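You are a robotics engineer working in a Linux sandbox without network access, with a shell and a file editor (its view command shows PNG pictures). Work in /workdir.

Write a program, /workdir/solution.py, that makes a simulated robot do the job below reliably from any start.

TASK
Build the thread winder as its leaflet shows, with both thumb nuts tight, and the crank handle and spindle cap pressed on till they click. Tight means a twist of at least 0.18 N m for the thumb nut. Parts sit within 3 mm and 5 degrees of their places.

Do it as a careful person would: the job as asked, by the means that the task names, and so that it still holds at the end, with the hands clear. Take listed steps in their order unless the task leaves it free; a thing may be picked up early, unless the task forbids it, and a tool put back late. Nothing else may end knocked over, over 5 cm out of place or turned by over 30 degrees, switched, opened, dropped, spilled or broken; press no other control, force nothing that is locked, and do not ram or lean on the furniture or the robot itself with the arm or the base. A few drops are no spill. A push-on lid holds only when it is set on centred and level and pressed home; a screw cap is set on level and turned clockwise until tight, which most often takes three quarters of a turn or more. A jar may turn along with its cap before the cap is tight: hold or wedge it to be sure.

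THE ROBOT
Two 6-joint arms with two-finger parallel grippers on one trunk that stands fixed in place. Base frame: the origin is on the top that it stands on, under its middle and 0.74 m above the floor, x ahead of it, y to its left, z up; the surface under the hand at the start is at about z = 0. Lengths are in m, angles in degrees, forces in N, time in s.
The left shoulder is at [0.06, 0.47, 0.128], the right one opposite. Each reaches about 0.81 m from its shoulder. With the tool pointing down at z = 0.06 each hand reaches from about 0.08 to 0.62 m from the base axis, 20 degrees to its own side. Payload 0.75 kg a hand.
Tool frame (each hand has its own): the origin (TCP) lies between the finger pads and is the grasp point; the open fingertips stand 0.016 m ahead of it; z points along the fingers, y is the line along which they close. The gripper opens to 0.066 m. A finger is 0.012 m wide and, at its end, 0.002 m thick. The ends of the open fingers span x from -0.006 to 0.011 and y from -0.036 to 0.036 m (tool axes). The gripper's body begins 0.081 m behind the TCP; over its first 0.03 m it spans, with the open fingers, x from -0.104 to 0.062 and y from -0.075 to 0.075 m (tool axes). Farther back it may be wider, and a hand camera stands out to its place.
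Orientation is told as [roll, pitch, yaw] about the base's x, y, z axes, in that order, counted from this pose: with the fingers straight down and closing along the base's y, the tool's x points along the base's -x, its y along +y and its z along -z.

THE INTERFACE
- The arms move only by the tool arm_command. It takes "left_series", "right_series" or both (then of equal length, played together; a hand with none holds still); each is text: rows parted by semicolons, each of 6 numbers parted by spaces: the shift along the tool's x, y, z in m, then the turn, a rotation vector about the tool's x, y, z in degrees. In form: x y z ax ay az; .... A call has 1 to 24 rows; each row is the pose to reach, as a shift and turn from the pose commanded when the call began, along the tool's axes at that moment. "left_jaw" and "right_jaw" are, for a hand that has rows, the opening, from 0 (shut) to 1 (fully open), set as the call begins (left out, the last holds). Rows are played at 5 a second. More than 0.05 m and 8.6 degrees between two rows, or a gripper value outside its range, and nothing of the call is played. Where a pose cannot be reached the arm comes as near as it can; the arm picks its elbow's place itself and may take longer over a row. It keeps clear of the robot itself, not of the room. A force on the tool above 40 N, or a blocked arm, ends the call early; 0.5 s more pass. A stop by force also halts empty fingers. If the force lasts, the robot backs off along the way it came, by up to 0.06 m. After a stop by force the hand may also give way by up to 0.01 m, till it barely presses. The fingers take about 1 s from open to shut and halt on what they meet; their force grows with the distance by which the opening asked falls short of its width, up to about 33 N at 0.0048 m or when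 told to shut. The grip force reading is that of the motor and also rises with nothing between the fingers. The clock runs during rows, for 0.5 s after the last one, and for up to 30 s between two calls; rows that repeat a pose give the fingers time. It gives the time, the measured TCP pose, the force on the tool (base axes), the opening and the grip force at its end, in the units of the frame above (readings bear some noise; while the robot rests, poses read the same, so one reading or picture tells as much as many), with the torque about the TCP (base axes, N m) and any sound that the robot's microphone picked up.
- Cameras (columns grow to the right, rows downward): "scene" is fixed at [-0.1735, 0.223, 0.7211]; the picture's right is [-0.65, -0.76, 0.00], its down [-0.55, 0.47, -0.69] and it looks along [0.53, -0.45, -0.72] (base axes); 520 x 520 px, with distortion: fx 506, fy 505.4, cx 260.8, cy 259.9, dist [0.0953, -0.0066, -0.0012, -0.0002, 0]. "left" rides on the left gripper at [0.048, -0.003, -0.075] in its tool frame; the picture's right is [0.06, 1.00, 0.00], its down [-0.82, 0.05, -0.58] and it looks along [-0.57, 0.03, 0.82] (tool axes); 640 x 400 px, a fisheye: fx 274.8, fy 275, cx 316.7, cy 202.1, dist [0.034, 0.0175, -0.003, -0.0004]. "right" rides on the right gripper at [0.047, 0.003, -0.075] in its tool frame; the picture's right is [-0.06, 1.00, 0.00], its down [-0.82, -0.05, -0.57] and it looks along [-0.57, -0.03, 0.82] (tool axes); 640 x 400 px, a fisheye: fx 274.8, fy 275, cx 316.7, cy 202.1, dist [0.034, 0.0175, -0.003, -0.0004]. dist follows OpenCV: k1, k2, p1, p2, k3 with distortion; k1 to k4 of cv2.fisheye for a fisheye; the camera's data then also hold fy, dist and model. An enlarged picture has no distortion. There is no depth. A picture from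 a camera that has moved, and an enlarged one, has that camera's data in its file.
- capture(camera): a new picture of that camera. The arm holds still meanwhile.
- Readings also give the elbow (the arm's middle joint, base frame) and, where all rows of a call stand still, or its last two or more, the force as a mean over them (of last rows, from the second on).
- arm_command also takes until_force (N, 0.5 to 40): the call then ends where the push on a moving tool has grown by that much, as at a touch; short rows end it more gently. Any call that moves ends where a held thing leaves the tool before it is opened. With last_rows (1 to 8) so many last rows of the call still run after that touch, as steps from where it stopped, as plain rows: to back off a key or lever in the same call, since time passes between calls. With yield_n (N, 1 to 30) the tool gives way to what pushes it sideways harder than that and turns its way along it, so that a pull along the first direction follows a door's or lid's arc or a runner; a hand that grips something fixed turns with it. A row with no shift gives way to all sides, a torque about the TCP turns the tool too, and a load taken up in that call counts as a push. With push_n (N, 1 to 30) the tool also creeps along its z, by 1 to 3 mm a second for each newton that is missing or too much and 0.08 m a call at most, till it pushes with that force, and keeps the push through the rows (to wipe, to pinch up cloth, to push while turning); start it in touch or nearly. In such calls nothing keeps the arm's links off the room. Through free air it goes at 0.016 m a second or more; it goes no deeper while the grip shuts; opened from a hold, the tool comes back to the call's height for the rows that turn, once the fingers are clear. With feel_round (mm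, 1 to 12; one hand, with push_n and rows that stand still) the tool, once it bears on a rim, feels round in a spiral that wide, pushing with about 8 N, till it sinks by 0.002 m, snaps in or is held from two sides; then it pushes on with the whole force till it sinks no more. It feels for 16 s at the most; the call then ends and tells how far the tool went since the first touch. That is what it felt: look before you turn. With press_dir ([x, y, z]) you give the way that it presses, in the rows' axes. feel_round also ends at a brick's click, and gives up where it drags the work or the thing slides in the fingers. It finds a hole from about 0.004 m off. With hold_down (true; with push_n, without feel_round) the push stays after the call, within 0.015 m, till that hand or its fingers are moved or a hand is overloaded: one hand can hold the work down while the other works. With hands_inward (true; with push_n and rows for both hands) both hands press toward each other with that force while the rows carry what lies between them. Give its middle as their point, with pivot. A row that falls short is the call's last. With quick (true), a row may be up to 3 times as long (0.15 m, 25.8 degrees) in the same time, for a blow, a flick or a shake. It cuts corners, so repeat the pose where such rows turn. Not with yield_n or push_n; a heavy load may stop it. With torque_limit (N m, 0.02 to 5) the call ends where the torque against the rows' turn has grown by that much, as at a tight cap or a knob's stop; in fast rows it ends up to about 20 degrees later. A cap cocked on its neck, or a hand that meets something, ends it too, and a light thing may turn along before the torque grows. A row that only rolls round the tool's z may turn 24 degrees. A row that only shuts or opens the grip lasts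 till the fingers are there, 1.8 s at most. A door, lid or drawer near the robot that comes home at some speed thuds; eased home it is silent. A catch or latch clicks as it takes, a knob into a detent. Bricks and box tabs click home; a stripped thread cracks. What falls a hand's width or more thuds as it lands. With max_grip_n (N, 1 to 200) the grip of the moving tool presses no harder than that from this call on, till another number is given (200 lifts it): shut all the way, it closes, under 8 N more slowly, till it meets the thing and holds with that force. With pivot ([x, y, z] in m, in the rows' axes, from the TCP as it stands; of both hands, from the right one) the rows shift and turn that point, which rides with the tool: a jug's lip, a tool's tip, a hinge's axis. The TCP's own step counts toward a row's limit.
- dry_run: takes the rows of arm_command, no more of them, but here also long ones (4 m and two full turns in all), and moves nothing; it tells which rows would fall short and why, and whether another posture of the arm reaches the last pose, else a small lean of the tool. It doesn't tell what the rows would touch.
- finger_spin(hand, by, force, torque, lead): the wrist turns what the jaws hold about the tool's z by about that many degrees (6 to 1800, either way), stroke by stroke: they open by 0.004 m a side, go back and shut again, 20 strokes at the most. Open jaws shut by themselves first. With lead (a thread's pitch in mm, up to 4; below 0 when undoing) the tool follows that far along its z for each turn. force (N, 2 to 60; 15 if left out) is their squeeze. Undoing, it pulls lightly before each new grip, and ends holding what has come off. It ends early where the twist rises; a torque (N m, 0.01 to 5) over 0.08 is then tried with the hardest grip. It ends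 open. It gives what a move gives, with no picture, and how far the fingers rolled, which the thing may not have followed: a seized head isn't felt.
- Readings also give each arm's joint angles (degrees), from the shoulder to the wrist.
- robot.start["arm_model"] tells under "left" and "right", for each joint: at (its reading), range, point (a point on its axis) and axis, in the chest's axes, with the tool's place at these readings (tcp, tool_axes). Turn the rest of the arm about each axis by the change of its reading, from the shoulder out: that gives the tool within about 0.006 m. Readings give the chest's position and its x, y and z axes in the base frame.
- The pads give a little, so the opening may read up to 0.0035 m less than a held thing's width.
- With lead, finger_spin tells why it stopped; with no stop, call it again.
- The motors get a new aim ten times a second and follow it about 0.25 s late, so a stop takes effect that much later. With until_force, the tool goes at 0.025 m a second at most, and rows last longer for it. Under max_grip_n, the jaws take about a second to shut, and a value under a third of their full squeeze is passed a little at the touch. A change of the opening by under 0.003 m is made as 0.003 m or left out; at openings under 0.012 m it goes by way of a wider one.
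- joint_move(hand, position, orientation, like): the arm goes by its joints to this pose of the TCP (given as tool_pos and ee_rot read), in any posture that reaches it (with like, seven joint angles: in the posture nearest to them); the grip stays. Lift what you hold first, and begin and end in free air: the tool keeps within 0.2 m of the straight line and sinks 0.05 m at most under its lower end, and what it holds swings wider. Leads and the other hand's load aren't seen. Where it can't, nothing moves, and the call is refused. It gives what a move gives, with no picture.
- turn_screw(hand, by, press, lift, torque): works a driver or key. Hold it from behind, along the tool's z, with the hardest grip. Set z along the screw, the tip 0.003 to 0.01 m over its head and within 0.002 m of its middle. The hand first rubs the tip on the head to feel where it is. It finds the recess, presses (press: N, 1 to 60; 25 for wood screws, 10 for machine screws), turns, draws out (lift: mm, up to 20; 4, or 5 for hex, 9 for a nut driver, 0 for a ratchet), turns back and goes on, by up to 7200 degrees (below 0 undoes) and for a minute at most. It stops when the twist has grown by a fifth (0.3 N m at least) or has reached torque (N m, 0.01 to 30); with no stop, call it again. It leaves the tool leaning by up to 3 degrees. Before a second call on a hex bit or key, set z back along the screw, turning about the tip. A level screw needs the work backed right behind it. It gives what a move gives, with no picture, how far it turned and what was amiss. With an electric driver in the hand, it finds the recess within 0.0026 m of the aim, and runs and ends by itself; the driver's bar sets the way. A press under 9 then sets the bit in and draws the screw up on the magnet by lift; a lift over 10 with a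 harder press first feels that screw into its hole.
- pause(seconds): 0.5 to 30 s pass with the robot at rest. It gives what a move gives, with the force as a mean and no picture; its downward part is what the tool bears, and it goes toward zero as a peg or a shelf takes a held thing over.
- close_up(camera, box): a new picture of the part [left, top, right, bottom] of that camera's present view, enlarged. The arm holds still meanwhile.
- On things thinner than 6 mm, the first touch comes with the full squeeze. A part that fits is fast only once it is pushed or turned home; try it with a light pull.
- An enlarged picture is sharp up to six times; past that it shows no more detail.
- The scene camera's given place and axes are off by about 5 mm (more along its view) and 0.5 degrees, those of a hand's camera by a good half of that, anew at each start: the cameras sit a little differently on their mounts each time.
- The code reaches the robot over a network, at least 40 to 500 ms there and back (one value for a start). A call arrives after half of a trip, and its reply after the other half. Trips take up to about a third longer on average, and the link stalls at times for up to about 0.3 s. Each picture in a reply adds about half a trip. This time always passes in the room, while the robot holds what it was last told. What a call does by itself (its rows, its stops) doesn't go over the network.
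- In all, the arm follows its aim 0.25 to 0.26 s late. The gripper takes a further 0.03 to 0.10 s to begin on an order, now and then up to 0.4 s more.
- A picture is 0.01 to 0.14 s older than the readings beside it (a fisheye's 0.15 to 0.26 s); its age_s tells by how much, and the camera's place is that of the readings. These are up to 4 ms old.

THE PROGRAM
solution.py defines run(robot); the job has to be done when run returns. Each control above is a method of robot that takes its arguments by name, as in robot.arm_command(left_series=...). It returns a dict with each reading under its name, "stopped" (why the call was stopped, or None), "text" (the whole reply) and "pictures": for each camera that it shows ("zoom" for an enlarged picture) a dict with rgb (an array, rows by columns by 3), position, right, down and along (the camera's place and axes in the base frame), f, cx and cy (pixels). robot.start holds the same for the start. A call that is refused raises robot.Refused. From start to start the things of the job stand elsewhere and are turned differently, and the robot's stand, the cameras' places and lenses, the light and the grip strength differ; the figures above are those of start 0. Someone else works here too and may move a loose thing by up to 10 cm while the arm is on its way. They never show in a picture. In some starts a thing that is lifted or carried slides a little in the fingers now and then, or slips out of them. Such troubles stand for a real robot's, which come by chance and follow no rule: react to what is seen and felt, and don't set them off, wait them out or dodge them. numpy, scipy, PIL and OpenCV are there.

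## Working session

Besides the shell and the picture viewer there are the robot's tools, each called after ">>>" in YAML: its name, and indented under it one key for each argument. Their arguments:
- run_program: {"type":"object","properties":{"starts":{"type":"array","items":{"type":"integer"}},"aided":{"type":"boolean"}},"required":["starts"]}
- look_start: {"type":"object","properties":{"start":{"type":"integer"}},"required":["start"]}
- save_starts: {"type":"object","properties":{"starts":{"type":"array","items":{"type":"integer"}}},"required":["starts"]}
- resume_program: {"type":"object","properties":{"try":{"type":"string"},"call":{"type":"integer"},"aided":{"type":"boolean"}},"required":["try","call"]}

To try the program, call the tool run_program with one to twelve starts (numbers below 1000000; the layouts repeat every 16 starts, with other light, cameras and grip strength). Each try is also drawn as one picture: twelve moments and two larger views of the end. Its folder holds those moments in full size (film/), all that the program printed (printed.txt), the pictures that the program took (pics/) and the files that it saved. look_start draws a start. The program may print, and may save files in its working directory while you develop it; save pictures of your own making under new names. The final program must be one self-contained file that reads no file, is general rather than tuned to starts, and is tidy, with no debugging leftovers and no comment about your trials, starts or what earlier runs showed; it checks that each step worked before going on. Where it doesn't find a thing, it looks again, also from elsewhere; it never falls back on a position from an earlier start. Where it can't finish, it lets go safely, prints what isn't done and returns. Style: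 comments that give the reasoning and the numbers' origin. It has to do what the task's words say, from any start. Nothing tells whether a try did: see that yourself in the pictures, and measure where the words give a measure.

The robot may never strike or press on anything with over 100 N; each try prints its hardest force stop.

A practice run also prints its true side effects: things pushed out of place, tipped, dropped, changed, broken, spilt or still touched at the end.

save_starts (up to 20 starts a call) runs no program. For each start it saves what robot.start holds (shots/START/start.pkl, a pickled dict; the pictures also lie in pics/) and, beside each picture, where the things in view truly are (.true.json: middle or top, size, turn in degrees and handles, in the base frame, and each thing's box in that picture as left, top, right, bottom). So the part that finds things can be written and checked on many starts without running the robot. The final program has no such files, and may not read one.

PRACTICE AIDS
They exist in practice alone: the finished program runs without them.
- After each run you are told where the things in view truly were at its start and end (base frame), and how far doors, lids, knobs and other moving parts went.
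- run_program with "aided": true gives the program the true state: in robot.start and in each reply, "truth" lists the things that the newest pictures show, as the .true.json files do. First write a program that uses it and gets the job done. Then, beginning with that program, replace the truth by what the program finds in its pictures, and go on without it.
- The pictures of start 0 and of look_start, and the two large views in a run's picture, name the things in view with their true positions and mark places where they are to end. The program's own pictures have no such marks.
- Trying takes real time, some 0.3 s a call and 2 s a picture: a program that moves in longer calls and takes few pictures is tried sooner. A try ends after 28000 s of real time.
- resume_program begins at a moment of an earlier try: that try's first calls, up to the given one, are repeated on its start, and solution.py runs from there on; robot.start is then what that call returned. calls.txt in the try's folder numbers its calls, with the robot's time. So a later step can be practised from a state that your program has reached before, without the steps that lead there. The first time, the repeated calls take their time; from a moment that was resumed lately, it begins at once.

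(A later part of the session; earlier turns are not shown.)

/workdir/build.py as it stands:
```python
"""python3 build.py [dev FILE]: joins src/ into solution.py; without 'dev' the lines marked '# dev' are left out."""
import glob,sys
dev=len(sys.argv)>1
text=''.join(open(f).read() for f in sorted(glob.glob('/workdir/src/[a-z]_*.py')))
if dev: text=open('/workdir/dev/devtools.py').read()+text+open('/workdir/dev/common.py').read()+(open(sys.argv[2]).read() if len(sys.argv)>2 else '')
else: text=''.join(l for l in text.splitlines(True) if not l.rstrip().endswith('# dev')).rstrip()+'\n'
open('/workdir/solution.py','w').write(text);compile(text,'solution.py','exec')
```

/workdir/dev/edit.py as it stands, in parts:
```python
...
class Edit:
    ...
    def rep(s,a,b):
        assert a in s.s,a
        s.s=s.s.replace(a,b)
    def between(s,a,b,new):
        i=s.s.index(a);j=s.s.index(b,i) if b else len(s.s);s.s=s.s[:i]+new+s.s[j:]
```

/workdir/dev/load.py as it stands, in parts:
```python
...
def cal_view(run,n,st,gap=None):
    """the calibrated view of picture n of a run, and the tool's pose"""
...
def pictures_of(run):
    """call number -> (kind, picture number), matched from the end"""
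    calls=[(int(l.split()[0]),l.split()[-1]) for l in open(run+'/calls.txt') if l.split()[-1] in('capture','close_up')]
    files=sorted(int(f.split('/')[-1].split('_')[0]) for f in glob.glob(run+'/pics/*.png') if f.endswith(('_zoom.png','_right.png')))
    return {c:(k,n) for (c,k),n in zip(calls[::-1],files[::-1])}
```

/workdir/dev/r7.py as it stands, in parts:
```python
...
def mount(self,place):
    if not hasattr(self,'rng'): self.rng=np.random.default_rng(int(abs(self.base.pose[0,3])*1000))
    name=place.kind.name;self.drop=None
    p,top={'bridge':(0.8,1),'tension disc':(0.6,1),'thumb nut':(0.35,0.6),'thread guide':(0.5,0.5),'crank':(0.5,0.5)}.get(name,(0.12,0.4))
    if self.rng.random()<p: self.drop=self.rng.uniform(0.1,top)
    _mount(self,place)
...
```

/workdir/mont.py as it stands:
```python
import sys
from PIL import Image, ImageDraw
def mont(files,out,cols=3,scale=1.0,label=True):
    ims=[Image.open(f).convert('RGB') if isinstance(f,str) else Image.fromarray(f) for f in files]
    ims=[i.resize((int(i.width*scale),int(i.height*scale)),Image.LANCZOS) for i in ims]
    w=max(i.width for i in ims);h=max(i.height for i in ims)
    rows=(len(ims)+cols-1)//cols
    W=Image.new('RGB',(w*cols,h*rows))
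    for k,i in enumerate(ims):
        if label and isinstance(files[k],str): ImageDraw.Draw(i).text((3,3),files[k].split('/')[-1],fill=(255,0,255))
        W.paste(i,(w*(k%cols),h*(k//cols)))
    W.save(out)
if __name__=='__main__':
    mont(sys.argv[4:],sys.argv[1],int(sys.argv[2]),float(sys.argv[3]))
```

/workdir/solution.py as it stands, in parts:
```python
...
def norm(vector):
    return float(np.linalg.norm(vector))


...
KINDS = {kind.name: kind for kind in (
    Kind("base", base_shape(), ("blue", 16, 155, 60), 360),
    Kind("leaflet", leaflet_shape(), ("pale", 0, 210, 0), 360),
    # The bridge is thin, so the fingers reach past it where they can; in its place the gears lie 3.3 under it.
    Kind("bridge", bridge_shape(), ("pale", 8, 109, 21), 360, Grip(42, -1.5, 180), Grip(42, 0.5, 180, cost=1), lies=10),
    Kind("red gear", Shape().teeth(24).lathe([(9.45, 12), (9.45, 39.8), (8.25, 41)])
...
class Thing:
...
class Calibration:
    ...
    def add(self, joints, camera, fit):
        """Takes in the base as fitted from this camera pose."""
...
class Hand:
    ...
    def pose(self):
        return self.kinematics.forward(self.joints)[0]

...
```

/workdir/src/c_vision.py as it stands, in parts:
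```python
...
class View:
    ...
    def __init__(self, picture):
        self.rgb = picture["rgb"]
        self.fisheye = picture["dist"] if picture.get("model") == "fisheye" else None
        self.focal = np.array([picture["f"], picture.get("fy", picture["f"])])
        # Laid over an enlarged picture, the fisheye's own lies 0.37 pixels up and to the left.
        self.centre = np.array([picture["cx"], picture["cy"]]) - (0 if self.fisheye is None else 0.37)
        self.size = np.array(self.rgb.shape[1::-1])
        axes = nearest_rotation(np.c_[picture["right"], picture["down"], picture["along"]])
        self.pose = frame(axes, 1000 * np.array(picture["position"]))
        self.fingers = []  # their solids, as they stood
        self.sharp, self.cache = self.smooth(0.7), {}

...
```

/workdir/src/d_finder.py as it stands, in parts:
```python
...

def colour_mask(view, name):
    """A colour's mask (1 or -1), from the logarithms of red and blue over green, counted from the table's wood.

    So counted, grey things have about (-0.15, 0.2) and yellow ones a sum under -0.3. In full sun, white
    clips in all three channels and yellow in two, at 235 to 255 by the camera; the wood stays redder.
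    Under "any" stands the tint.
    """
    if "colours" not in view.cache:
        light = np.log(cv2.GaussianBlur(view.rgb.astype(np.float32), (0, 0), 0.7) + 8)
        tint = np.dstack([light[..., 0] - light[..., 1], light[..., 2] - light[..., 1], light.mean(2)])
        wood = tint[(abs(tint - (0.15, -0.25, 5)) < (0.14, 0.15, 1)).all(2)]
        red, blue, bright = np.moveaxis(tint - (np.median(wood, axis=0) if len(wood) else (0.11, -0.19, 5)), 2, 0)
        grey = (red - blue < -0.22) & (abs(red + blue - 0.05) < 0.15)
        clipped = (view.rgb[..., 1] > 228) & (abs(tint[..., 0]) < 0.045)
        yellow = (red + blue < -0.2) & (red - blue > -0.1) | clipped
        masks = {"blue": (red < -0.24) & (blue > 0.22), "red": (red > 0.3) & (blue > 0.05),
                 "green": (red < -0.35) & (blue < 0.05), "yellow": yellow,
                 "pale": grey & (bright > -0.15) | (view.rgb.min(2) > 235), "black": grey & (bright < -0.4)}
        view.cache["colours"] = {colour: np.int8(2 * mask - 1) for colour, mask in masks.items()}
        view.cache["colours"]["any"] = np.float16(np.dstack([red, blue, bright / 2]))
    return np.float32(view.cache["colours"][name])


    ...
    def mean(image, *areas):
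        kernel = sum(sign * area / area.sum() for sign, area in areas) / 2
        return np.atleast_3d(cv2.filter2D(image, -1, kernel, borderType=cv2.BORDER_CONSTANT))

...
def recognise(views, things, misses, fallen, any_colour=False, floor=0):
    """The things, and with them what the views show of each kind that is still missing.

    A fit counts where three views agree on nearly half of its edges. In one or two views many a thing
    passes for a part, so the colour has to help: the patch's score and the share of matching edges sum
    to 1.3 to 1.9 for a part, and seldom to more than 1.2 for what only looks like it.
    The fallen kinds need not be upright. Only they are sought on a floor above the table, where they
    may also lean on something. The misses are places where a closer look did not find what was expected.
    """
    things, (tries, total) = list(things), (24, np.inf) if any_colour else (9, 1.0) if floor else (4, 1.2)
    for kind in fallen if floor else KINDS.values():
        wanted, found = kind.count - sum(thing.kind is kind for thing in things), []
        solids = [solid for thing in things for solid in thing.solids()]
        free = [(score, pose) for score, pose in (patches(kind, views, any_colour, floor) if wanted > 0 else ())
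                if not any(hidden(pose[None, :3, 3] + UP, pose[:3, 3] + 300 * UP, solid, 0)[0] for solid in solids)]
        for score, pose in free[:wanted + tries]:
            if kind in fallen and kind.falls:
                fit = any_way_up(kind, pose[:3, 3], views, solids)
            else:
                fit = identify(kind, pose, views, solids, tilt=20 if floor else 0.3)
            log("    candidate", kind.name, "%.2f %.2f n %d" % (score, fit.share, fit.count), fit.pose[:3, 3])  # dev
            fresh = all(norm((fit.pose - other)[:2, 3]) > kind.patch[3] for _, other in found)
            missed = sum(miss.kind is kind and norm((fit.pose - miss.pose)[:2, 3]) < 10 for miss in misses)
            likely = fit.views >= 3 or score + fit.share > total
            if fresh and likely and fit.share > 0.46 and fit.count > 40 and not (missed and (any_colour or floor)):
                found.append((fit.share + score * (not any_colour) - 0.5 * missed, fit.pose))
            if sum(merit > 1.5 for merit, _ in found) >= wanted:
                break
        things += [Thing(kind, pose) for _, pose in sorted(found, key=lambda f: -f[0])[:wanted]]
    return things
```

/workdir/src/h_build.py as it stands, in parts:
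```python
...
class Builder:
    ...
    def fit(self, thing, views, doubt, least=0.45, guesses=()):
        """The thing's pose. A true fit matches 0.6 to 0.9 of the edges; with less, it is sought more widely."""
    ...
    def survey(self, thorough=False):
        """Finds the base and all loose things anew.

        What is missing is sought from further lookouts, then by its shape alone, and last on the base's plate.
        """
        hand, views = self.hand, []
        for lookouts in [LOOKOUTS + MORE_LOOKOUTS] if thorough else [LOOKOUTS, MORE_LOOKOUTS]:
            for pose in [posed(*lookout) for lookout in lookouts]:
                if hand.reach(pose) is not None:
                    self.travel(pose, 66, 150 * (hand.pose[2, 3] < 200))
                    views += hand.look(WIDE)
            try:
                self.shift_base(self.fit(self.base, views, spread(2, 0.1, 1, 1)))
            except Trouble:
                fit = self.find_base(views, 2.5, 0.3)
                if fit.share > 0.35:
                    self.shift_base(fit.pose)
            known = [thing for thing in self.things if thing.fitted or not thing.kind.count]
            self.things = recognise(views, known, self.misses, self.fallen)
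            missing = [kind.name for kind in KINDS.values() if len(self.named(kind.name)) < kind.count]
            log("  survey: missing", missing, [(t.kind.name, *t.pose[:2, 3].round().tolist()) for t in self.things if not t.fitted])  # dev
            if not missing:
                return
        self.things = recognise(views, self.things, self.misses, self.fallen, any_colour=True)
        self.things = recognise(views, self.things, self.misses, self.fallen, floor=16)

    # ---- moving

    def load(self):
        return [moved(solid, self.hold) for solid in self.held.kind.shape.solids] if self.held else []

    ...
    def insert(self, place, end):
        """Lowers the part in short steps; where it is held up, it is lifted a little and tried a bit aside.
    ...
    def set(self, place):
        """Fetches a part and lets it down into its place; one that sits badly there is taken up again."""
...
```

```bash
cd /workdir && python3 - <<'E'
import sys
sys.path.insert(0,'dev')
from edit import Edit
with Edit('h_build.py') as e:
    e.rep('''        self.things = recognise(views, self.things, self.misses, self.fallen, any_colour=True)
        self.things = recognise(views, self.things, self.misses, self.fallen, floor=16)
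''','''        self.things = recognise(views, self.things, self.misses, self.fallen, floor=16)
        self.things = recognise(views, self.things, self.misses, self.fallen, any_colour=True)
''')
    e.rep("What is missing is sought from further lookouts, then by its shape alone, and last on the base's plate.","What is missing is sought from further lookouts, then on the base's plate, and last by its shape alone.")
import glob,json
run='runs/060_start206'
L=sorted((int(f.split('/')[-1].split('_')[0]),f) for f in glob.glob(run+'/pics/*_zoom.json'))
for n,f in L:
    j=json.load(open(f))
    if n>780 and n<930: print(n,[round(x*1000) for x in j['position']],round(j['f']),end=' | ')
E
```

```text
783 [216, -438, 172] 840 | 792 [207, -256, 259] 853 | 815 [191, -275, 173] 887 | 820 [191, -274, 219] 837 | 825 [180, -432, 167] 814 | 836 [242, -126, 205] 856 | 849 [236, -100, 183] 861 | 854 [246, -103, 227] 829 | 866 [232, -187, 213] 879 | 871 [239, -516, 142] 838 | 880 [212, -261, 228] 859 | 893 [200, -281, 208] 883 | 898 [200, -282, 252] 841 | 910 [198, -282, 262] 832 | 915 [453, -306, 150] 839 | 924 [156, -340, 165] 880 | 
```

```bash
cd /workdir && python3 - <<'E'
import glob,json
run='runs/060_start206'
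L=sorted((int(f.split('/')[-1].split('_')[0]),f) for f in glob.glob(run+'/pics/*_zoom.json'))
for n,f in L:
    j=json.load(open(f))
    if n>=930: print(n,[round(x*1000) for x in j['position']],round(j['f']),end=' | ')
E
```

```text
935 [143, -337, 124] 882 | 941 [154, -339, 168] 836 | 947 [468, -254, 148] 836 | 949 [468, -253, 148] 836 | 958 [239, -223, 360] 348 | 961 [265, -222, 320] 348 | 964 [231, -39, 322] 348 | 967 [235, -418, 361] 348 | 970 [238, -553, 355] 348 | 973 [251, -490, 349] 348 | 976 [269, -387, 346] 348 | 979 [275, -120, 346] 348 | 982 [214, -102, 329] 348 | 988 [486, -189, 145] 839 | 997 [143, -342, 161] 877 | 1009 [130, -343, 129] 882 | 1014 [135, -343, 174] 838 | 1019 [325, -488, 170] 838 | 1028 [151, -347, 140] 660 | 1042 [124, -341, 111] 802 | 1047 [115, -349, 188] 836 | 1050 [115, -349, 188] 836 | 1055 [330, -375, 202] 838 | 1057 [330, -375, 202] 838 | 1065 [200, -394, 231] 844 | 1083 [188, -372, 167] 843 | 1089 [187, -373, 219] 829 | 
```

```bash
cd /workdir && P=runs/060_start206/pics; python3 mont.py /tmp/a.png 4 0.5 $P/947_zoom.png $P/949_zoom.png $P/961_zoom.png $P/988_zoom.png; cat /tmp/o0 /tmp/o1 | tr -d "'"; sed -n '925,945p' runs/060_start206/calls.txt | tr '\n' ';'
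```

```text
061_start201 8 18 extra [] miss [] ghosts [] 200
061_start201 8 18 extra [] miss [] ghosts [] 417
061_start201 8 18 extra [] miss [] ghosts [] 208
061_start201 7 18 extra [(core, 337, -476), (thumb nut, 447, -124)] miss [core] ghosts [] 410
925 1707.0 s close_up;926 1708.3 s pause;927 1709.9 s arm_command;928 1711.9 s arm_command;929 1713.2 s arm_command;930 1714.9 s arm_command;931 1719.8 s arm_command;932 1723.7 s arm_command;933 1723.9 s capture;934 1724.3 s close_up;935 1725.8 s pause;936 1727.8 s arm_command;937 1729.1 s arm_command;938 1730.5 s arm_command;939 1731.9 s arm_command;940 1733.3 s arm_command;941 1734.6 s arm_command;942 1736.0 s arm_command;943 1737.3 s arm_command;944 1738.7 s arm_command;945 1740.1 s arm_command;
```

View /tmp/a.png

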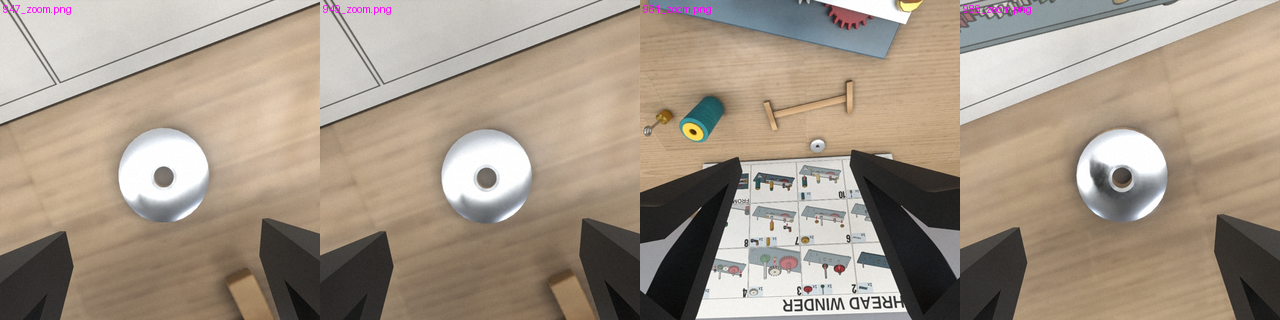

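```bash
ps aux | grep c7.py | head -3; sleep 240; cat /tmp/o0 /tmp/o1 | tr -d "'"
```

```text
agent     6640  0.0  0.0   4320  2640 ?        S    05:35   0:00 grep c7.py
061_start201 8 18 extra [] miss [] ghosts [] 200
061_start201 8 18 extra [] miss [] ghosts [] 417
061_start201 -1 17 extra [] miss [] ghosts [] 613
056_start175 0 17 extra [(red gear, 187, 65)] miss [] ghosts [] 820
061_start201 8 18 extra [] miss [] ghosts [] 208
061_start201 7 18 extra [(core, 337, -476), (thumb nut, 447, -124)] miss [core] ghosts [] 410
056_start176 6 17 extra [] miss [] ghosts [(tension disc, False, 376, 126)] 650
```

```bash
cd /workdir && pkill -f c7.py; python3 - <<'E'
import sys
sys.path.insert(0,'dev')
from edit import Edit
with Edit('d_finder.py') as e:
    e.between('''            fresh = all(norm((fit.pose - other)''','''            if sum(merit > 1.5''','''            taken = any(norm((fit.pose - other)[:2, 3]) < kind.patch[3] for _, other in found)
            missed = any(miss.kind is kind and norm((fit.pose - miss.pose)[:2, 3]) < 10 for miss in misses)
            likely = fit.share > 0.46 and fit.count > 40 and (fit.views >= 3 or score + fit.share > total)
            if likely and not taken and not missed:
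                found.append((fit.share + score * (not any_colour), fit.pose))
''')
    e.rep("may also lean on something. The misses are places where a closer look did not find what was expected.","may also lean on something. The misses, where a closer look did not find a part, are passed over.")
with Edit('h_build.py') as e:
    e.rep('''        self.things = recognise(views, self.things, self.misses, self.fallen, any_colour=True)
''','''        self.things = recognise(views, self.things, self.misses, self.fallen, any_colour=True)
        self.things = recognise(views, self.things, [], self.fallen)
''')
    e.rep('''What is missing is sought from further lookouts, then on the base's plate, and last by its shape alone.
''','''What is missing is sought from further lookouts, then on the base's plate, then by its shape alone,
        and last where a closer look has missed it before.
''')
E
sed -n '/^def recognise/,/^    return things/p' src/d_finder.py; python3 build.py; awk 'length>120' solution.py; python3 /tmp/unused.py
cat > /tmp/c8.py <<'E'
# the first survey of every logged run, with the new rule: anything missing or different from what the run used?
import sys
part=int(sys.argv[1])
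exec(open('/workdir/dev/load.py').read())
def log(*a): pass
seen=set();todo=[]
runs=[r for r in sorted(glob.glob('/workdir/runs/0[4-6]*_start*'),reverse=True) if glob.glob(r+'/state0.pkl') and glob.glob(r+'/calls.txt') and int(r.split('/')[-1][:3])>=44]
for run in runs:
    n=int(run.split('start')[1])
    if n not in seen: seen.add(n);todo.append((n,run))
t0=time.time()
for n,run in todo[part::2]:
    st=pickle.load(open(run+'/state0.pkl','rb'));P=pictures_of(run)
    vs=[cal_view(run,k,st,66)[0] for c,(w,k) in sorted(P.items()) if 28<c<=st['n'] and w=='close_up']
    things=[Thing(KINDS[k],p,f) for k,p,f in st['things']]
    got=recognise(vs[:5],things[:1],[],set())
    wrong=[(t.kind.name,*map(int,t.pose[:2,3])) for t in got if not any(o.kind is t.kind and norm((o.pose-t.pose)[:2,3])<8 for o in things)]
    miss=[t.kind.name for t in things if not any(o.kind is t.kind and norm((o.pose-t.pose)[:2,3])<8 for o in got)]
    print(n,len(vs),'OK' if not wrong and not miss else ('extra',wrong,'miss',miss),flush=True)
E
export OMP_NUM_THREADS=1; python3 /tmp/c8.py 0 > /tmp/o0 2>&1 & python3 /tmp/c8.py 1 > /tmp/o1 2>&1; wait; cat /tmp/o0 /tmp/o1 | grep -c OK;  cat /tmp/o0 /tmp/o1 | grep -v OK
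```

```text
def recognise(views, things, misses, fallen, any_colour=False, floor=0):
    """The things, and with them what the views show of each kind that is still missing.

    A fit counts where three views agree on nearly half of its edges. In one or two views many a thing
    passes for a part, so the colour has to help: the patch's score and the share of matching edges sum
    to 1.3 to 1.9 for a part, and seldom to more than 1.2 for what only looks like it.
    The fallen kinds need not be upright. Only they are sought on a floor above the table, where they
    may also lean on something. The misses, where a closer look did not find a part, are passed over.
    """
    things, (tries, total) = list(things), (24, np.inf) if any_colour else (9, 1.0) if floor else (4, 1.2)
    for kind in fallen if floor else KINDS.values():
        wanted, found = kind.count - sum(thing.kind is kind for thing in things), []
        solids = [solid for thing in things for solid in thing.solids()]
        free = [(score, pose) for score, pose in (patches(kind, views, any_colour, floor) if wanted > 0 else ())
                if not any(hidden(pose[None, :3, 3] + UP, pose[:3, 3] + 300 * UP, solid, 0)[0] for solid in solids)]
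        for score, pose in free[:wanted + tries]:
            if kind in fallen and kind.falls:
                fit = any_way_up(kind, pose[:3, 3], views, solids)
            else:
                fit = identify(kind, pose, views, solids, tilt=20 if floor else 0.3)
            log("    candidate", kind.name, "%.2f %.2f n %d" % (score, fit.share, fit.count), fit.pose[:3, 3])  # dev
            taken = any(norm((fit.pose - other)[:2, 3]) < kind.patch[3] for _, other in found)
            missed = any(miss.kind is kind and norm((fit.pose - miss.pose)[:2, 3]) < 10 for miss in misses)
            likely = fit.share > 0.46 and fit.count > 40 and (fit.views >= 3 or score + fit.share > total)
            if likely and not taken and not missed:
                found.append((fit.share + score * (not any_colour), fit.pose))
            if sum(merit > 1.5 for merit, _ in found) >= wanted:
                break
        things += [Thing(kind, pose) for _, pose in sorted(found, key=lambda f: -f[0])[:wanted]]
    return things
undefined []
unused globals []
Still running in the background as job /tmp/bash_jobs.1000/2078b2b2e4a9 (pid 6658).
```

```bash
cat /tmp/o0 /tmp/o1 | grep -c OK;  cat /tmp/o0 /tmp/o1 | grep -v OK
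```

```text
87
165 9 ('extra', [], 'miss', ['green gear'])
133 9 ('extra', [], 'miss', ['green gear'])
201 9 ('extra', [('core', 336, -475)], 'miss', [])
170 9 ('extra', [], 'miss', ['leaflet', 'bridge', 'tension disc', 'tension disc'])
117 9 ('extra', [], 'miss', ['green gear'])
101 9 ('extra', [], 'miss', ['green gear'])
85 9 ('extra', [], 'miss', ['green gear'])
```

```bash
cd /workdir && grep -n "candidate\|survey" runs/056_start170/log.txt | head -60 | cut -c1-110 | sed 's/\[(.*//' | grep -i "leaflet\|bridge\|disc\|white\|survey"; python3 mont.py /tmp/a.png 3 0.55 $(ls runs/056_start170/pics/0[3-6]*_zoom.png | head -6)
```

```text
21:    candidate bridge 0.47 0.32 n 723 [ 243.43 -540.63   -8.25]
22:    candidate bridge 0.40 0.24 n 965 [ 223.48 -487.01    3.34]
23:    candidate bridge 0.39 0.36 n 419 [554.04  24.76  16.07]
24:    candidate bridge 0.38 0.46 n 378 [583.46  29.48  19.25]
25:    candidate bridge 0.38 0.48 n 374 [ 422.9  -634.13   13.33]
27:    candidate white gear 0.60 0.26 n 200 [211.59 142.13   0.37]
28:    candidate white gear 0.58 1.00 n 360 [365.58  17.42  -0.09]
45:    candidate tension disc 0.71 0.32 n 114 [284.28 136.68  -1.09]
46:    candidate tension disc 0.57 0.29 n 112 [321.02  77.28   0.5 ]
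47:    candidate tension disc 0.53 0.22 n 114 [219.27 146.89   0.39]
48:    candidate tension disc 0.49 0.31 n 226 [ 153.85 -548.14    0.55]
49:    candidate tension disc 0.49 0.34 n 338 [ 188.51 -442.87   -0.54]
50:    candidate tension disc 0.44 0.23 n 91 [ 95.11 -18.15  -0.54]
57:  survey: missing ['leaflet', 'bridge', 'crank', 'tension disc', 'sleeve'] 
68:    candidate leaflet 0.36 0.64 n 244 [ 409.85 -717.88   -0.24]
69:    candidate leaflet 0.36 0.43 n 387 [ 402.62 -509.29    0.14]
70:    candidate leaflet 0.35 0.39 n 372 [ 404.72 -536.42   -0.43]
71:    candidate bridge 0.46 0.28 n 1307 [ 243.36 -540.72   -8.51]
72:    candidate bridge 0.42 0.45 n 1274 [ 425.44 -633.35    8.36]
73:    candidate bridge 0.40 0.22 n 1461 [ 223.59 -487.79    2.64]
75:    candidate white gear 0.60 0.26 n 200 [211.59 142.13   0.37]
76:    candidate white gear 0.58 0.10 n 201 [  37.36 -543.66   -0.39]
77:    candidate white gear 0.43 0.21 n 600 [ 168.93 -537.45    0.02]
78:    candidate white gear 0.40 0.26 n 361 [280.95 145.49  -0.49]
```

View /tmp/a.png

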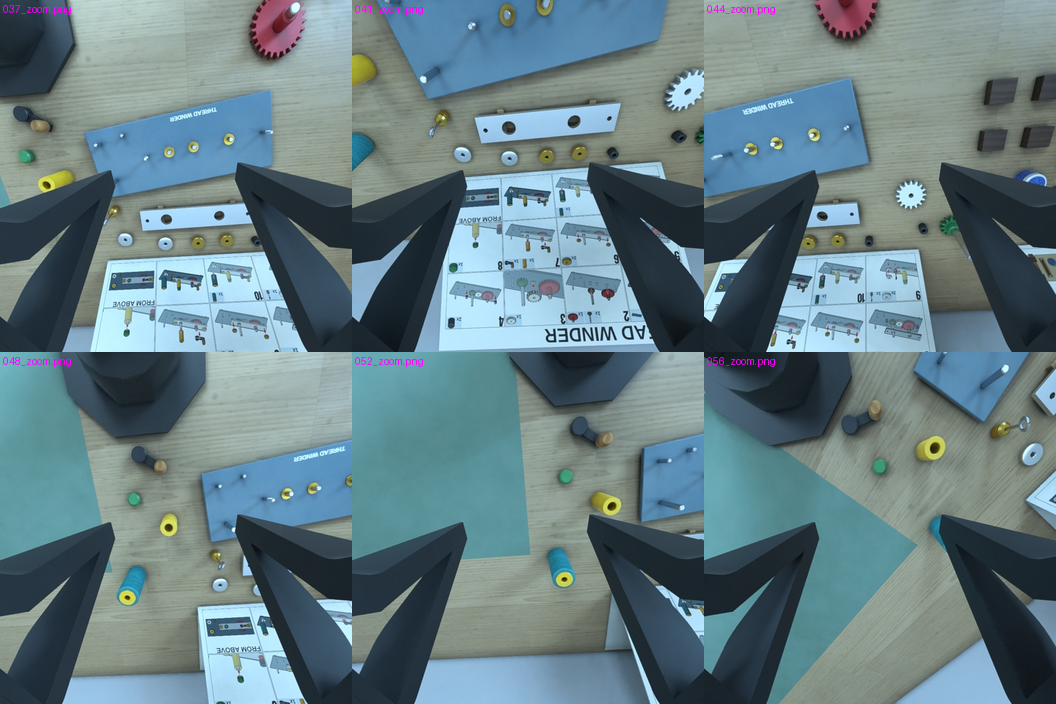

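```bash
cd /workdir && cat > /tmp/c9.py <<'E'
exec(open('/workdir/dev/load.py').read())
seen=set();rows=[]
for run in sorted(glob.glob('/workdir/runs/0[4-6]*_start*'),reverse=True):
    n=int(run.split('start')[1])
    if n in seen or int(run.split('/')[-1][:3])<44: continue
    fs=[f for f in sorted(glob.glob(run+'/pics/0[3-6]*_zoom.png'))][:9]
    fs=[f for f in fs if json.load(open(f[:-4]+'.json'))['f']<520]+sorted(glob.glob(run+'/pics/00[5-9]_right.png'))[:1]
    if len(fs)<5: continue
    seen.add(n)
    for i,f in enumerate(fs):
        rgb=cv2.imread(f)[...,::-1];light=np.log(cv2.GaussianBlur(rgb.astype(np.float32),(0,0),0.7)+8)[::2,::2]
        tint=np.dstack([light[...,0]-light[...,1],light[...,2]-light[...,1],light.mean(2)])
        w=tint[(abs(tint-(0.15,-0.25,5))<(0.14,0.15,1)).all(2)];old=np.median(w,0) if len(w) else np.array([0.11,-0.19,5])
        warmth=tint[...,0]-tint[...,1];lo,hi=np.percentile(warmth,(84,94))
        far=(abs(tint-np.median(tint[(warmth>=lo)&(warmth<=hi)],axis=0))/(0.1,0.12,1)).max(2);sel=far<far.min()+1;new=np.median(tint[sel],axis=0)
        rows.append((n,i if 'zoom' in f else 99,len(w)/warmth.size,sel.mean(),*old,*new))
R=np.array(rows);pickle.dump(R,open('/tmp/wood.pkl','wb'));d=R[:,7:]-R[:,4:7]
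print(len(seen),len(R),'diff percentiles\n',np.percentile(d,[0,1,10,50,90,99,100],axis=0).T,'\nshare new',np.percentile(R[:,3],[0,1,10,50]),'new ranges\n',np.percentile(R[:,7:],[0,1,10,50,90,99,100],axis=0).T)
for r in R[np.argsort(-abs(d[:,:2]).max(1))[:16]]: print(r)
E
python3 /tmp/c9.py
```

```text
135 858 diff percentiles
 [[-0.25 -0.12 -0.   -0.    0.    0.01  0.02]
 [-0.03 -0.01 -0.    0.    0.    0.1   0.26]
 [-0.04 -0.01 -0.    0.    0.01  0.22  0.62]] 
share new [0.23 0.27 0.3  0.35] new ranges
 [[-0.09 -0.08  0.07  0.11  0.15  0.19  0.21]
 [-0.27 -0.26 -0.23 -0.19 -0.15 -0.08 -0.06]
 [ 4.62  4.72  4.88  5.03  5.17  5.24  5.33]]
[170.     1.     0.     0.29   0.04  -0.34   4.41  -0.08  -0.08   4.92]
[170.     8.     0.01   0.39   0.18  -0.21   4.51  -0.08  -0.07   5.11]
[170.     0.     0.     0.41   0.07  -0.26   4.76  -0.09  -0.06   5.09]
[170.     7.     0.     0.49   0.06  -0.25   4.48  -0.08  -0.07   4.95]
[170.     3.     0.     0.37   0.07  -0.24   4.84  -0.09  -0.07   5.05]
[170.     6.     0.     0.48   0.07  -0.24   4.82  -0.09  -0.07   5.05]
[170.     5.     0.     0.38   0.06  -0.24   4.72  -0.08  -0.08   4.96]
[170.    99.     0.     0.31   0.06  -0.21   4.64  -0.09  -0.06   5.04]
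[170.     4.     0.     0.31   0.06  -0.21   4.66  -0.08  -0.07   5.  ]
[170.     2.     0.     0.47   0.05  -0.14   4.41  -0.09  -0.06   5.03]
[211.     2.     0.56   0.41   0.14  -0.21   4.83   0.16  -0.23   4.89]
[69.    7.    0.48  0.39  0.1  -0.21  4.92  0.12 -0.21  4.91]
[69.    1.    0.35  0.3   0.11 -0.2   4.75  0.13 -0.21  4.77]
[130.     2.     0.46   0.41   0.11  -0.22   5.14   0.12  -0.24   5.25]
[69.    2.    0.46  0.38  0.14 -0.23  4.87  0.15 -0.25  4.95]
[211.     1.     0.39   0.32   0.14  -0.2    4.76   0.15  -0.21   4.76]
```

```bash
cd /workdir && python3 - <<'E'
import sys
sys.path.insert(0,'dev')
from edit import Edit
with Edit('d_finder.py') as e:
    e.between('''        wood = tint[(abs(tint - (0.15''','''        grey = (red - blue''','''        red, blue, bright = np.moveaxis(tint - wood_tint(tint[::2, ::2]), 2, 0)
''')
    e.rep('''def colour_mask(view, name):''','''def wood_tint(tint):
    """Whatever the camera's cast, the wood is the warmest thing that fills a fifth of a picture or more."""
    warmth = tint[..., 0] - tint[..., 1]
    low, high = np.percentile(warmth, (84, 94))  # the red and yellow parts are warmer still, but small
    rough = np.median(tint[(warmth >= low) & (warmth <= high)], axis=0)
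    unlike = (abs(tint - rough) / (0.1, 0.12, 1)).max(2)
    return np.median(tint[unlike < unlike.min() + 1], axis=0)


def colour_mask(view, name):''')
E
sed -n '/^def wood_tint/,/^def top_view/p' src/d_finder.py; sed -i 's/for n,run in todo\[part::2\]:/for n,run in [t for t in todo if len(sys.argv)<3 or t[0] in eval(sys.argv[2])][part::2]:/' /tmp/c8.py; export OMP_NUM_THREADS=1; L="[170,130,201,69,82,91,88,99,101,118,102,136,168,116,124,173,187,154,171,155,103,119,87,125]"; python3 /tmp/c8.py 0 $L > /tmp/o0 2>&1 & python3 /tmp/c8.py 1 $L > /tmp/o1 2>&1; wait; cat /tmp/o0 /tmp/o1 | tr '\n' ';'
```

```text
def wood_tint(tint):
    """Whatever the camera's cast, the wood is the warmest thing that fills a fifth of a picture or more."""
    warmth = tint[..., 0] - tint[..., 1]
    low, high = np.percentile(warmth, (84, 94))  # the red and yellow parts are warmer still, but small
    rough = np.median(tint[(warmth >= low) & (warmth <= high)], axis=0)
    unlike = (abs(tint - rough) / (0.1, 0.12, 1)).max(2)
    return np.median(tint[unlike < unlike.min() + 1], axis=0)


def colour_mask(view, name):
    """A colour's mask (1 or -1), from the logarithms of red and blue over green, counted from the table's wood.

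    So counted, grey things have about (-0.15, 0.2) and yellow ones a sum under -0.3. In full sun, white
    clips in all three channels and yellow in two, at 235 to 255 by the camera; the wood stays redder.
    Under "any" stands the tint.
    """
    if "colours" not in view.cache:
        light = np.log(cv2.GaussianBlur(view.rgb.astype(np.float32), (0, 0), 0.7) + 8)
        tint = np.dstack([light[..., 0] - light[..., 1], light[..., 2] - light[..., 1], light.mean(2)])
        red, blue, bright = np.moveaxis(tint - wood_tint(tint[::2, ::2]), 2, 0)
        grey = (red - blue < -0.22) & (abs(red + blue - 0.05) < 0.15)
        clipped = (view.rgb[..., 1] > 228) & (abs(tint[..., 0]) < 0.045)
        yellow = (red + blue < -0.2) & (red - blue > -0.1) | clipped
        masks = {"blue": (red < -0.24) & (blue > 0.22), "red": (red > 0.3) & (blue > 0.05),
                 "green": (red < -0.35) & (blue < 0.05), "yellow": yellow,
                 "pale": grey & (bright > -0.15) | (view.rgb.min(2) > 235), "black": grey & (bright < -0.4)}
        view.cache["colours"] = {colour: np.int8(2 * mask - 1) for colour, mask in masks.items()}
        view.cache["colours"]["any"] = np.float16(np.dstack([red, blue, bright / 2]))
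    return np.float32(view.cache["colours"][name])


def top_view(views, colour, height):
201 9 ('extra', [('core', 336, -475)], 'miss', []);173 5 OK;170 9 OK;155 5 OK;136 5 OK;82 5 OK;124 5 OK;99 5 OK;118 5 OK;103 5 OK;101 9 ('extra', [], 'miss', ['green gear']);87 5 OK;187 5 OK;171 5 OK;168 5 OK;154 5 OK;130 5 OK;125 5 OK;116 5 OK;119 5 OK;102 5 OK;91 5 OK;88 5 OK;
```

```bash
cd /workdir && sed -e "s/'crank':(0.5,0.5)/'crank':(0,0.5)/; s/'bridge':(0.8,1),'tension disc':(0.6,1),'thumb nut':(0.35,0.6),'thread guide':(0.5,0.5)/'bridge':(0.7,1),'tension disc':(0.5,1),'thumb nut':(0.3,0.6),'thread guide':(0.4,0.5)/; s/get(name,(0.12,0.4))/get(name,(0,0.4))/" -e '/import builtins/d' dev/r7.py > dev/r8.py && tail -8 dev/r8.py && python3 build.py dev dev/r8.py
```

```text
    if not hasattr(self,'rng'): self.rng=np.random.default_rng(int(abs(self.base.pose[0,3])*1000))
    name=place.kind.name;self.drop=None
    p,top={'bridge':(0.7,1),'tension disc':(0.5,1),'thumb nut':(0.3,0.6),'thread guide':(0.4,0.5),'crank':(0,0.5)}.get(name,(0,0.4))
    if self.rng.random()<p: self.drop=self.rng.uniform(0.1,top)
    _mount(self,place)
Builder.travel,Builder.mount=travel,mount
def run(robot):
    dev_run(robot)
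```

>>> run_program:
  starts: [212,213,214,215,216,201]
  aided: true

```text
start 212: the program ran to its end; ended at 2252 s after 1308 calls; force stops 0; side effects: none; picture: runs/062_start212/film.png
truly, at the start (base frame, m): winder base middle [0.259, -0.235, 0.033], turned -95.0 degrees; large red gear middle [0.213, -0.01, 0.026], turned -105.0 degrees; white gear middle [0.388, 0.006, 0.006], turned -82.0 degrees; green spindle gear middle [0.469, 0.069, 0.05], turned -88.0 degrees; bridge plate middle [0.389, -0.2, 0.014], turned -86.0 degrees; spacer sleeve middle [0.453, -0.009, 0.009], turned -83.0 degrees; spacer sleeve middle [0.33, -0.028, 0.009], turned -56.0 degrees; empty yellow core middle [0.294, -0.457, 0.031], turned -91.0 degrees; thread guide middle [0.421, -0.404, 0.036], turned -55.0 degrees; tension disc middle [0.374, -0.357, 0.005], turned -105.0 degrees; tension disc middle [0.45, -0.34, 0.005], turned -96.0 degrees; teal thread spool middle [0.401, -0.487, 0.046], turned -80.0 degrees; thumb nut middle [0.453, -0.119, 0.007], turned 92.0 degrees; thumb nut middle [0.462, -0.188, 0.007], turned 88.0 degrees; crank handle middle [0.229, -0.479, 0.019], turned -70.0 degrees; spindle cap middle [0.365, -0.413, 0.008], turned 80.0 degrees
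truly, at the end (base frame, m): winder base middle [0.26, -0.235, 0.033], turned -95.0 degrees; large red gear middle [0.267, -0.153, 0.044], turned -115.0 degrees; white gear middle [0.262, -0.212, 0.024], turned 119.0 degrees; green spindle gear middle [0.258, -0.255, 0.068], turned -82.0 degrees; bridge plate middle [0.263, -0.195, 0.037], turned -95.0 degrees; spacer sleeve middle [0.254, -0.293, 0.024], turned -85.0 degrees; spacer sleeve middle [0.272, -0.098, 0.024], turned -28.0 degrees; empty yellow core middle [0.258, -0.254, 0.076], turned -50.0 degrees; thread guide middle [0.21, -0.321, 0.052], turned 85.0 degrees; tension disc middle [0.213, -0.364, 0.021], turned -122.0 degrees; tension disc middle [0.213, -0.363, 0.03], turned -10.0 degrees; teal thread spool middle [0.279, -0.361, 0.062], turned -54.0 degrees; thumb nut middle [0.271, -0.099, 0.047], turned 105.0 degrees; thumb nut middle [0.255, -0.292, 0.047], turned -15.0 degrees; crank handle middle [0.268, -0.134, 0.078], turned -96.0 degrees; spindle cap middle [0.258, -0.255, 0.116], turned 56.0 degrees
bridge: the bridge slipped out of the fingers
thumb nut: the thumb nut slipped out of the fingers
cap: the cap is not where it should be
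tension disc: the tension disc slipped out of the fingers
thread guide: the thread guide slipped out of the fingers
thread guide: the thread guide slipped out of the fingers
all in place

start 213: the program ran to its end; ended at 2068 s after 1189 calls; force stops 0; side effects: none; picture: runs/062_start213/film.png
truly, at the start (base frame, m): winder base middle [0.238, -0.232, 0.033], turned -95.0 degrees; large red gear middle [0.231, 0.021, 0.026], turned -97.0 degrees; white gear middle [0.389, -0.024, 0.006], turned -114.0 degrees; green spindle gear middle [0.373, 0.077, 0.05], turned -86.0 degrees; bridge plate middle [0.372, -0.196, 0.014], turned -92.0 degrees; spacer sleeve middle [0.461, -0.011, 0.009], turned -93.0 degrees; spacer sleeve middle [0.323, 0.022, 0.009], turned -103.0 degrees; empty yellow core middle [0.256, -0.452, 0.031], turned -92.0 degrees; thread guide middle [0.353, -0.374, 0.036], turned -102.0 degrees; tension disc middle [0.44, -0.289, 0.005], turned -81.0 degrees; tension disc middle [0.383, -0.458, 0.005], turned -112.0 degrees; teal thread spool middle [0.411, -0.403, 0.046], turned -93.0 degrees; thumb nut middle [0.459, -0.131, 0.007], turned 92.0 degrees; thumb nut middle [0.448, -0.219, 0.007], turned 93.0 degrees; crank handle middle [0.186, -0.486, 0.019], turned -117.0 degrees; spindle cap middle [0.3, -0.507, 0.008], turned 79.0 degrees
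truly, at the end (base frame, m): winder base middle [0.238, -0.232, 0.033], turned -95.0 degrees; large red gear middle [0.245, -0.15, 0.044], turned -103.0 degrees; white gear middle [0.24, -0.21, 0.024], turned 73.0 degrees; green spindle gear middle [0.236, -0.252, 0.068], turned -107.0 degrees; bridge plate middle [0.241, -0.192, 0.037], turned -95.0 degrees; spacer sleeve middle [0.233, -0.289, 0.024], turned -25.0 degrees; spacer sleeve middle [0.25, -0.096, 0.024], turned -77.0 degrees; empty yellow core middle [0.236, -0.252, 0.076], turned -36.0 degrees; thread guide middle [0.189, -0.318, 0.052], turned -96.0 degrees; tension disc middle [0.191, -0.361, 0.03], turned -176.0 degrees; tension disc middle [0.191, -0.361, 0.021], turned 155.0 degrees; teal thread spool middle [0.258, -0.358, 0.062], turned -83.0 degrees; thumb nut middle [0.233, -0.29, 0.047], turned -82.0 degrees; thumb nut middle [0.25, -0.096, 0.047], turned -51.0 degrees; crank handle middle [0.247, -0.131, 0.078], turned -95.0 degrees; spindle cap middle [0.236, -0.252, 0.116], turned 135.0 degrees
bridge: the bridge slipped out of the fingers
bridge: the fingers missed the bridge
thumb nut: the thumb nut slipped out of the fingers
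tension disc: the tension disc slipped out of the fingers
all in place

start 214: the program ran to its end; ended at 977 s after 427 calls; force stops 0; side effects: none; picture: runs/062_start214/film.png
truly, at the start (base frame, m): winder base middle [0.231, -0.204, 0.033], turned -85.0 degrees; large red gear middle [0.151, 0.032, 0.026], turned -123.0 degrees; white gear middle [0.28, 0.025, 0.006], turned -119.0 degrees; green spindle gear middle [0.435, 0.04, 0.05], turned -94.0 degrees; bridge plate middle [0.374, -0.184, 0.014], turned -102.0 degrees; spacer sleeve middle [0.346, 0.045, 0.009], turned -96.0 degrees; spacer sleeve middle [0.431, -0.035, 0.009], turned -112.0 degrees; empty yellow core middle [0.317, -0.399, 0.031], turned -97.0 degrees; thread guide middle [0.338, -0.446, 0.036], turned -77.0 degrees; tension disc middle [0.463, -0.259, 0.005], turned -92.0 degrees; tension disc middle [0.374, -0.392, 0.005], turned -104.0 degrees; teal thread spool middle [0.438, -0.442, 0.046], turned -123.0 degrees; thumb nut middle [0.462, -0.142, 0.007], turned 88.0 degrees; thumb nut middle [0.448, -0.212, 0.007], turned 96.0 degrees; crank handle middle [0.191, -0.436, 0.019], turned -101.0 degrees; spindle cap middle [0.263, -0.438, 0.008], turned 64.0 degrees
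truly, at the end (base frame, m): winder base middle [0.231, -0.203, 0.033], turned -85.0 degrees; large red gear middle [0.225, -0.121, 0.044], turned -63.0 degrees; white gear middle [0.23, -0.181, 0.024], turned 83.0 degrees; green spindle gear middle [0.233, -0.223, 0.068], turned -99.0 degrees; bridge plate middle [0.228, -0.164, 0.037], turned -85.0 degrees; spacer sleeve middle [0.221, -0.067, 0.025], turned 148.0 degrees; spacer sleeve middle [0.236, -0.261, 0.025], turned -79.0 degrees; empty yellow core middle [0.317, -0.399, 0.031], turned -97.0 degrees; thread guide middle [0.338, -0.446, 0.036], turned -77.0 degrees; tension disc middle [0.463, -0.259, 0.005], turned -92.0 degrees; tension disc middle [0.374, -0.392, 0.005], turned -104.0 degrees; teal thread spool middle [0.438, -0.442, 0.046], turned -123.0 degrees; thumb nut middle [0.462, -0.142, 0.007], turned 88.0 degrees; thumb nut middle [0.448, -0.212, 0.007], turned 96.0 degrees; crank handle middle [0.191, -0.436, 0.019], turned -101.0 degrees; spindle cap middle [0.263, -0.438, 0.008], turned 64.0 degrees
bridge: the bridge slipped out of the fingers
bridge: the bridge is out of reach or hemmed in
bridge: the bridge is out of reach or hemmed in
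bridge: the bridge is out of reach or hemmed in
bridge: the bridge is out of reach or hemmed in
bridge: the bridge is out of reach or hemmed in
bridge: the bridge is out of reach or hemmed in
failed ^
  File "solution.py", line 1917, in mount
    raise Trouble(f"the {name} could not be mounted")
<run_path>.Trouble: the bridge could not be mounted

thumb nut [ 96.5 235.1 -40.6] yaw 0; thumb nut [-30.1 215.  -40.6] yaw 0; core [182.6  68.2 -43.8] yaw 0; crank [329.3 -65.6 -58.8] yaw -16; cap [ 216.7   11.  -107.3] yaw 0; tension disc [ 67.9 161.7 -16. ] yaw 0; tension disc [ 67.9 161.7 -25. ] yaw 0; thread guide [160.8 127.1 -16. ] yaw 8; spool [130.9 154.5 -16. ] yaw 0

start 215: the program ran to its end; ended at 1744 s after 1057 calls; force stops 0; side effects: none; picture: runs/062_start215/film.png
truly, at the start (base frame, m): winder base middle [0.221, -0.215, 0.033], turned -75.0 degrees; large red gear middle [0.196, 0.023, 0.026], turned -99.0 degrees; white gear middle [0.336, 0.014, 0.006], turned -100.0 degrees; green spindle gear middle [0.446, 0.086, 0.05], turned -78.0 degrees; bridge plate middle [0.385, -0.201, 0.014], turned -99.0 degrees; spacer sleeve middle [0.433, -0.039, 0.009], turned -102.0 degrees; spacer sleeve middle [0.396, -0.051, 0.009], turned -99.0 degrees; empty yellow core middle [0.414, -0.406, 0.031], turned -93.0 degrees; thread guide middle [0.339, -0.451, 0.036], turned -107.0 degrees; tension disc middle [0.395, -0.347, 0.005], turned -113.0 degrees; tension disc middle [0.463, -0.389, 0.005], turned -82.0 degrees; teal thread spool middle [0.43, -0.473, 0.046], turned -95.0 degrees; thumb nut middle [0.456, -0.149, 0.007], turned 75.0 degrees; thumb nut middle [0.46, -0.206, 0.007], turned 76.0 degrees; crank handle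 middle [0.226, -0.44, 0.019], turned -76.0 degrees; spindle cap middle [0.296, -0.492, 0.008], turned 86.0 degrees
truly, at the end (base frame, m): winder base middle [0.221, -0.215, 0.033], turned -75.0 degrees; large red gear middle [0.2, -0.135, 0.044], turned -113.0 degrees; white gear middle [0.216, -0.193, 0.024], turned 116.0 degrees; green spindle gear middle [0.227, -0.234, 0.068], turned -61.0 degrees; bridge plate middle [0.211, -0.176, 0.037], turned -75.0 degrees; spacer sleeve middle [0.236, -0.271, 0.024], turned -74.0 degrees; spacer sleeve middle [0.187, -0.082, 0.024], turned -40.0 degrees; empty yellow core middle [0.227, -0.234, 0.076], turned -114.0 degrees; thread guide middle [0.204, -0.312, 0.052], turned 106.0 degrees; tension disc middle [0.22, -0.352, 0.021], turned -118.0 degrees; tension disc middle [0.22, -0.351, 0.03], turned -173.0 degrees; teal thread spool middle [0.282, -0.327, 0.062], turned -66.0 degrees; thumb nut middle [0.187, -0.082, 0.047], turned -61.0 degrees; thumb nut middle [0.236, -0.27, 0.047], turned -45.0 degrees; crank handle middle [0.196, -0.117, 0.078], turned -76.0 degrees; spindle cap middle [0.227, -0.234, 0.116], turned 68.0 degrees
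tension disc: the tension disc slipped out of the fingers
thread guide: the thread guide slipped out of the fingers
all in place

start 216: the program ran to its end; ended at 1785 s after 1078 calls; force stops 0; side effects: none; picture: runs/062_start216/film.png
truly, at the start (base frame, m): winder base middle [0.238, -0.214, 0.033], turned -70.0 degrees; large red gear middle [0.139, 0.012, 0.026], turned -92.0 degrees; white gear middle [0.302, 0.047, 0.006], turned -60.0 degrees; green spindle gear middle [0.49, 0.041, 0.05], turned -93.0 degrees; bridge plate middle [0.394, -0.193, 0.014], turned -92.0 degrees; spacer sleeve middle [0.395, 0.042, 0.009], turned -117.0 degrees; spacer sleeve middle [0.376, -0.026, 0.009], turned -126.0 degrees; empty yellow core middle [0.369, -0.469, 0.031], turned -71.0 degrees; thread guide middle [0.345, -0.418, 0.036], turned -119.0 degrees; tension disc middle [0.39, -0.357, 0.005], turned -76.0 degrees; tension disc middle [0.456, -0.347, 0.005], turned -89.0 degrees; teal thread spool middle [0.429, -0.468, 0.046], turned -61.0 degrees; thumb nut middle [0.46, -0.133, 0.007], turned 84.0 degrees; thumb nut middle [0.455, -0.232, 0.007], turned 79.0 degrees; crank handle middle [0.211, -0.46, 0.019], turned -52.0 degrees; spindle cap middle [0.388, -0.402, 0.008], turned 85.0 degrees
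truly, at the end (base frame, m): winder base middle [0.238, -0.214, 0.033], turned -70.0 degrees; large red gear middle [0.209, -0.136, 0.044], turned -2.0 degrees; white gear middle [0.23, -0.193, 0.024], turned 167.0 degrees; green spindle gear middle [0.245, -0.232, 0.068], turned -55.0 degrees; bridge plate middle [0.224, -0.177, 0.037], turned -70.0 degrees; spacer sleeve middle [0.258, -0.268, 0.024], turned -67.0 degrees; spacer sleeve middle [0.19, -0.085, 0.024], turned -74.0 degrees; empty yellow core middle [0.245, -0.232, 0.076], turned -34.0 degrees; thread guide middle [0.23, -0.313, 0.052], turned -70.0 degrees; tension disc middle [0.25, -0.35, 0.021], turned -100.0 degrees; tension disc middle [0.25, -0.35, 0.03], turned 112.0 degrees; teal thread spool middle [0.309, -0.32, 0.062], turned -25.0 degrees; thumb nut middle [0.258, -0.268, 0.047], turned -26.0 degrees; thumb nut middle [0.19, -0.086, 0.047], turned -55.0 degrees; crank handle middle [0.202, -0.119, 0.078], turned -69.0 degrees; spindle cap middle [0.245, -0.232, 0.116], turned 106.0 degrees
bridge: the bridge slipped out of the fingers
bridge: the bridge slipped out of the fingers
all in place

start 201: the program ran to its end; ended at 1849 s after 1057 calls; force stops 0; side effects: none; picture: runs/062_start201/film.png
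truly, at the start (base frame, m): winder base middle [0.25, -0.213, 0.033], turned -91.0 degrees; large red gear middle [0.217, 0.026, 0.026], turned -108.0 degrees; white gear middle [0.322, 0.019, 0.006], turned -67.0 degrees; green spindle gear middle [0.396, 0.057, 0.05], turned -92.0 degrees; bridge plate middle [0.37, -0.182, 0.014], turned -83.0 degrees; spacer sleeve middle [0.462, -0.019, 0.009], turned -73.0 degrees; spacer sleeve middle [0.459, -0.085, 0.009], turned -85.0 degrees; empty yellow core middle [0.332, -0.475, 0.031], turned -56.0 degrees; thread guide middle [0.352, -0.334, 0.036], turned -81.0 degrees; tension disc middle [0.437, -0.279, 0.005], turned -95.0 degrees; tension disc middle [0.39, -0.448, 0.005], turned -79.0 degrees; teal thread spool middle [0.397, -0.392, 0.046], turned -83.0 degrees; thumb nut middle [0.439, -0.137, 0.007], turned 110.0 degrees; thumb nut middle [0.452, -0.201, 0.007], turned 71.0 degrees; crank handle middle [0.234, -0.471, 0.019], turned -79.0 degrees; spindle cap middle [0.281, -0.5, 0.008], turned 96.0 degrees
truly, at the end (base frame, m): winder base middle [0.25, -0.213, 0.033], turned -91.0 degrees; large red gear middle [0.251, -0.131, 0.044], turned -114.0 degrees; white gear middle [0.25, -0.191, 0.024], turned 146.0 degrees; green spindle gear middle [0.25, -0.233, 0.068], turned -105.0 degrees; bridge plate middle [0.25, -0.174, 0.037], turned -91.0 degrees; spacer sleeve middle [0.249, -0.271, 0.024], turned -59.0 degrees; spacer sleeve middle [0.252, -0.076, 0.024], turned -176.0 degrees; empty yellow core middle [0.25, -0.233, 0.076], turned 3.0 degrees; thread guide middle [0.207, -0.303, 0.052], turned 88.0 degrees; tension disc middle [0.213, -0.345, 0.03], turned 154.0 degrees; tension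 disc middle [0.213, -0.345, 0.021], turned -155.0 degrees; teal thread spool middle [0.279, -0.338, 0.062], turned -69.0 degrees; thumb nut middle [0.251, -0.076, 0.047], turned 48.0 degrees; thumb nut middle [0.25, -0.271, 0.047], turned 47.0 degrees; crank handle middle [0.251, -0.112, 0.078], turned -91.0 degrees; spindle cap middle [0.25, -0.233, 0.116], turned 155.0 degrees
tension disc: the tension disc slipped out of the fingers
tension disc: the tension disc slipped out of the fingers
thread guide: the thread guide slipped out of the fingers
all in place
```

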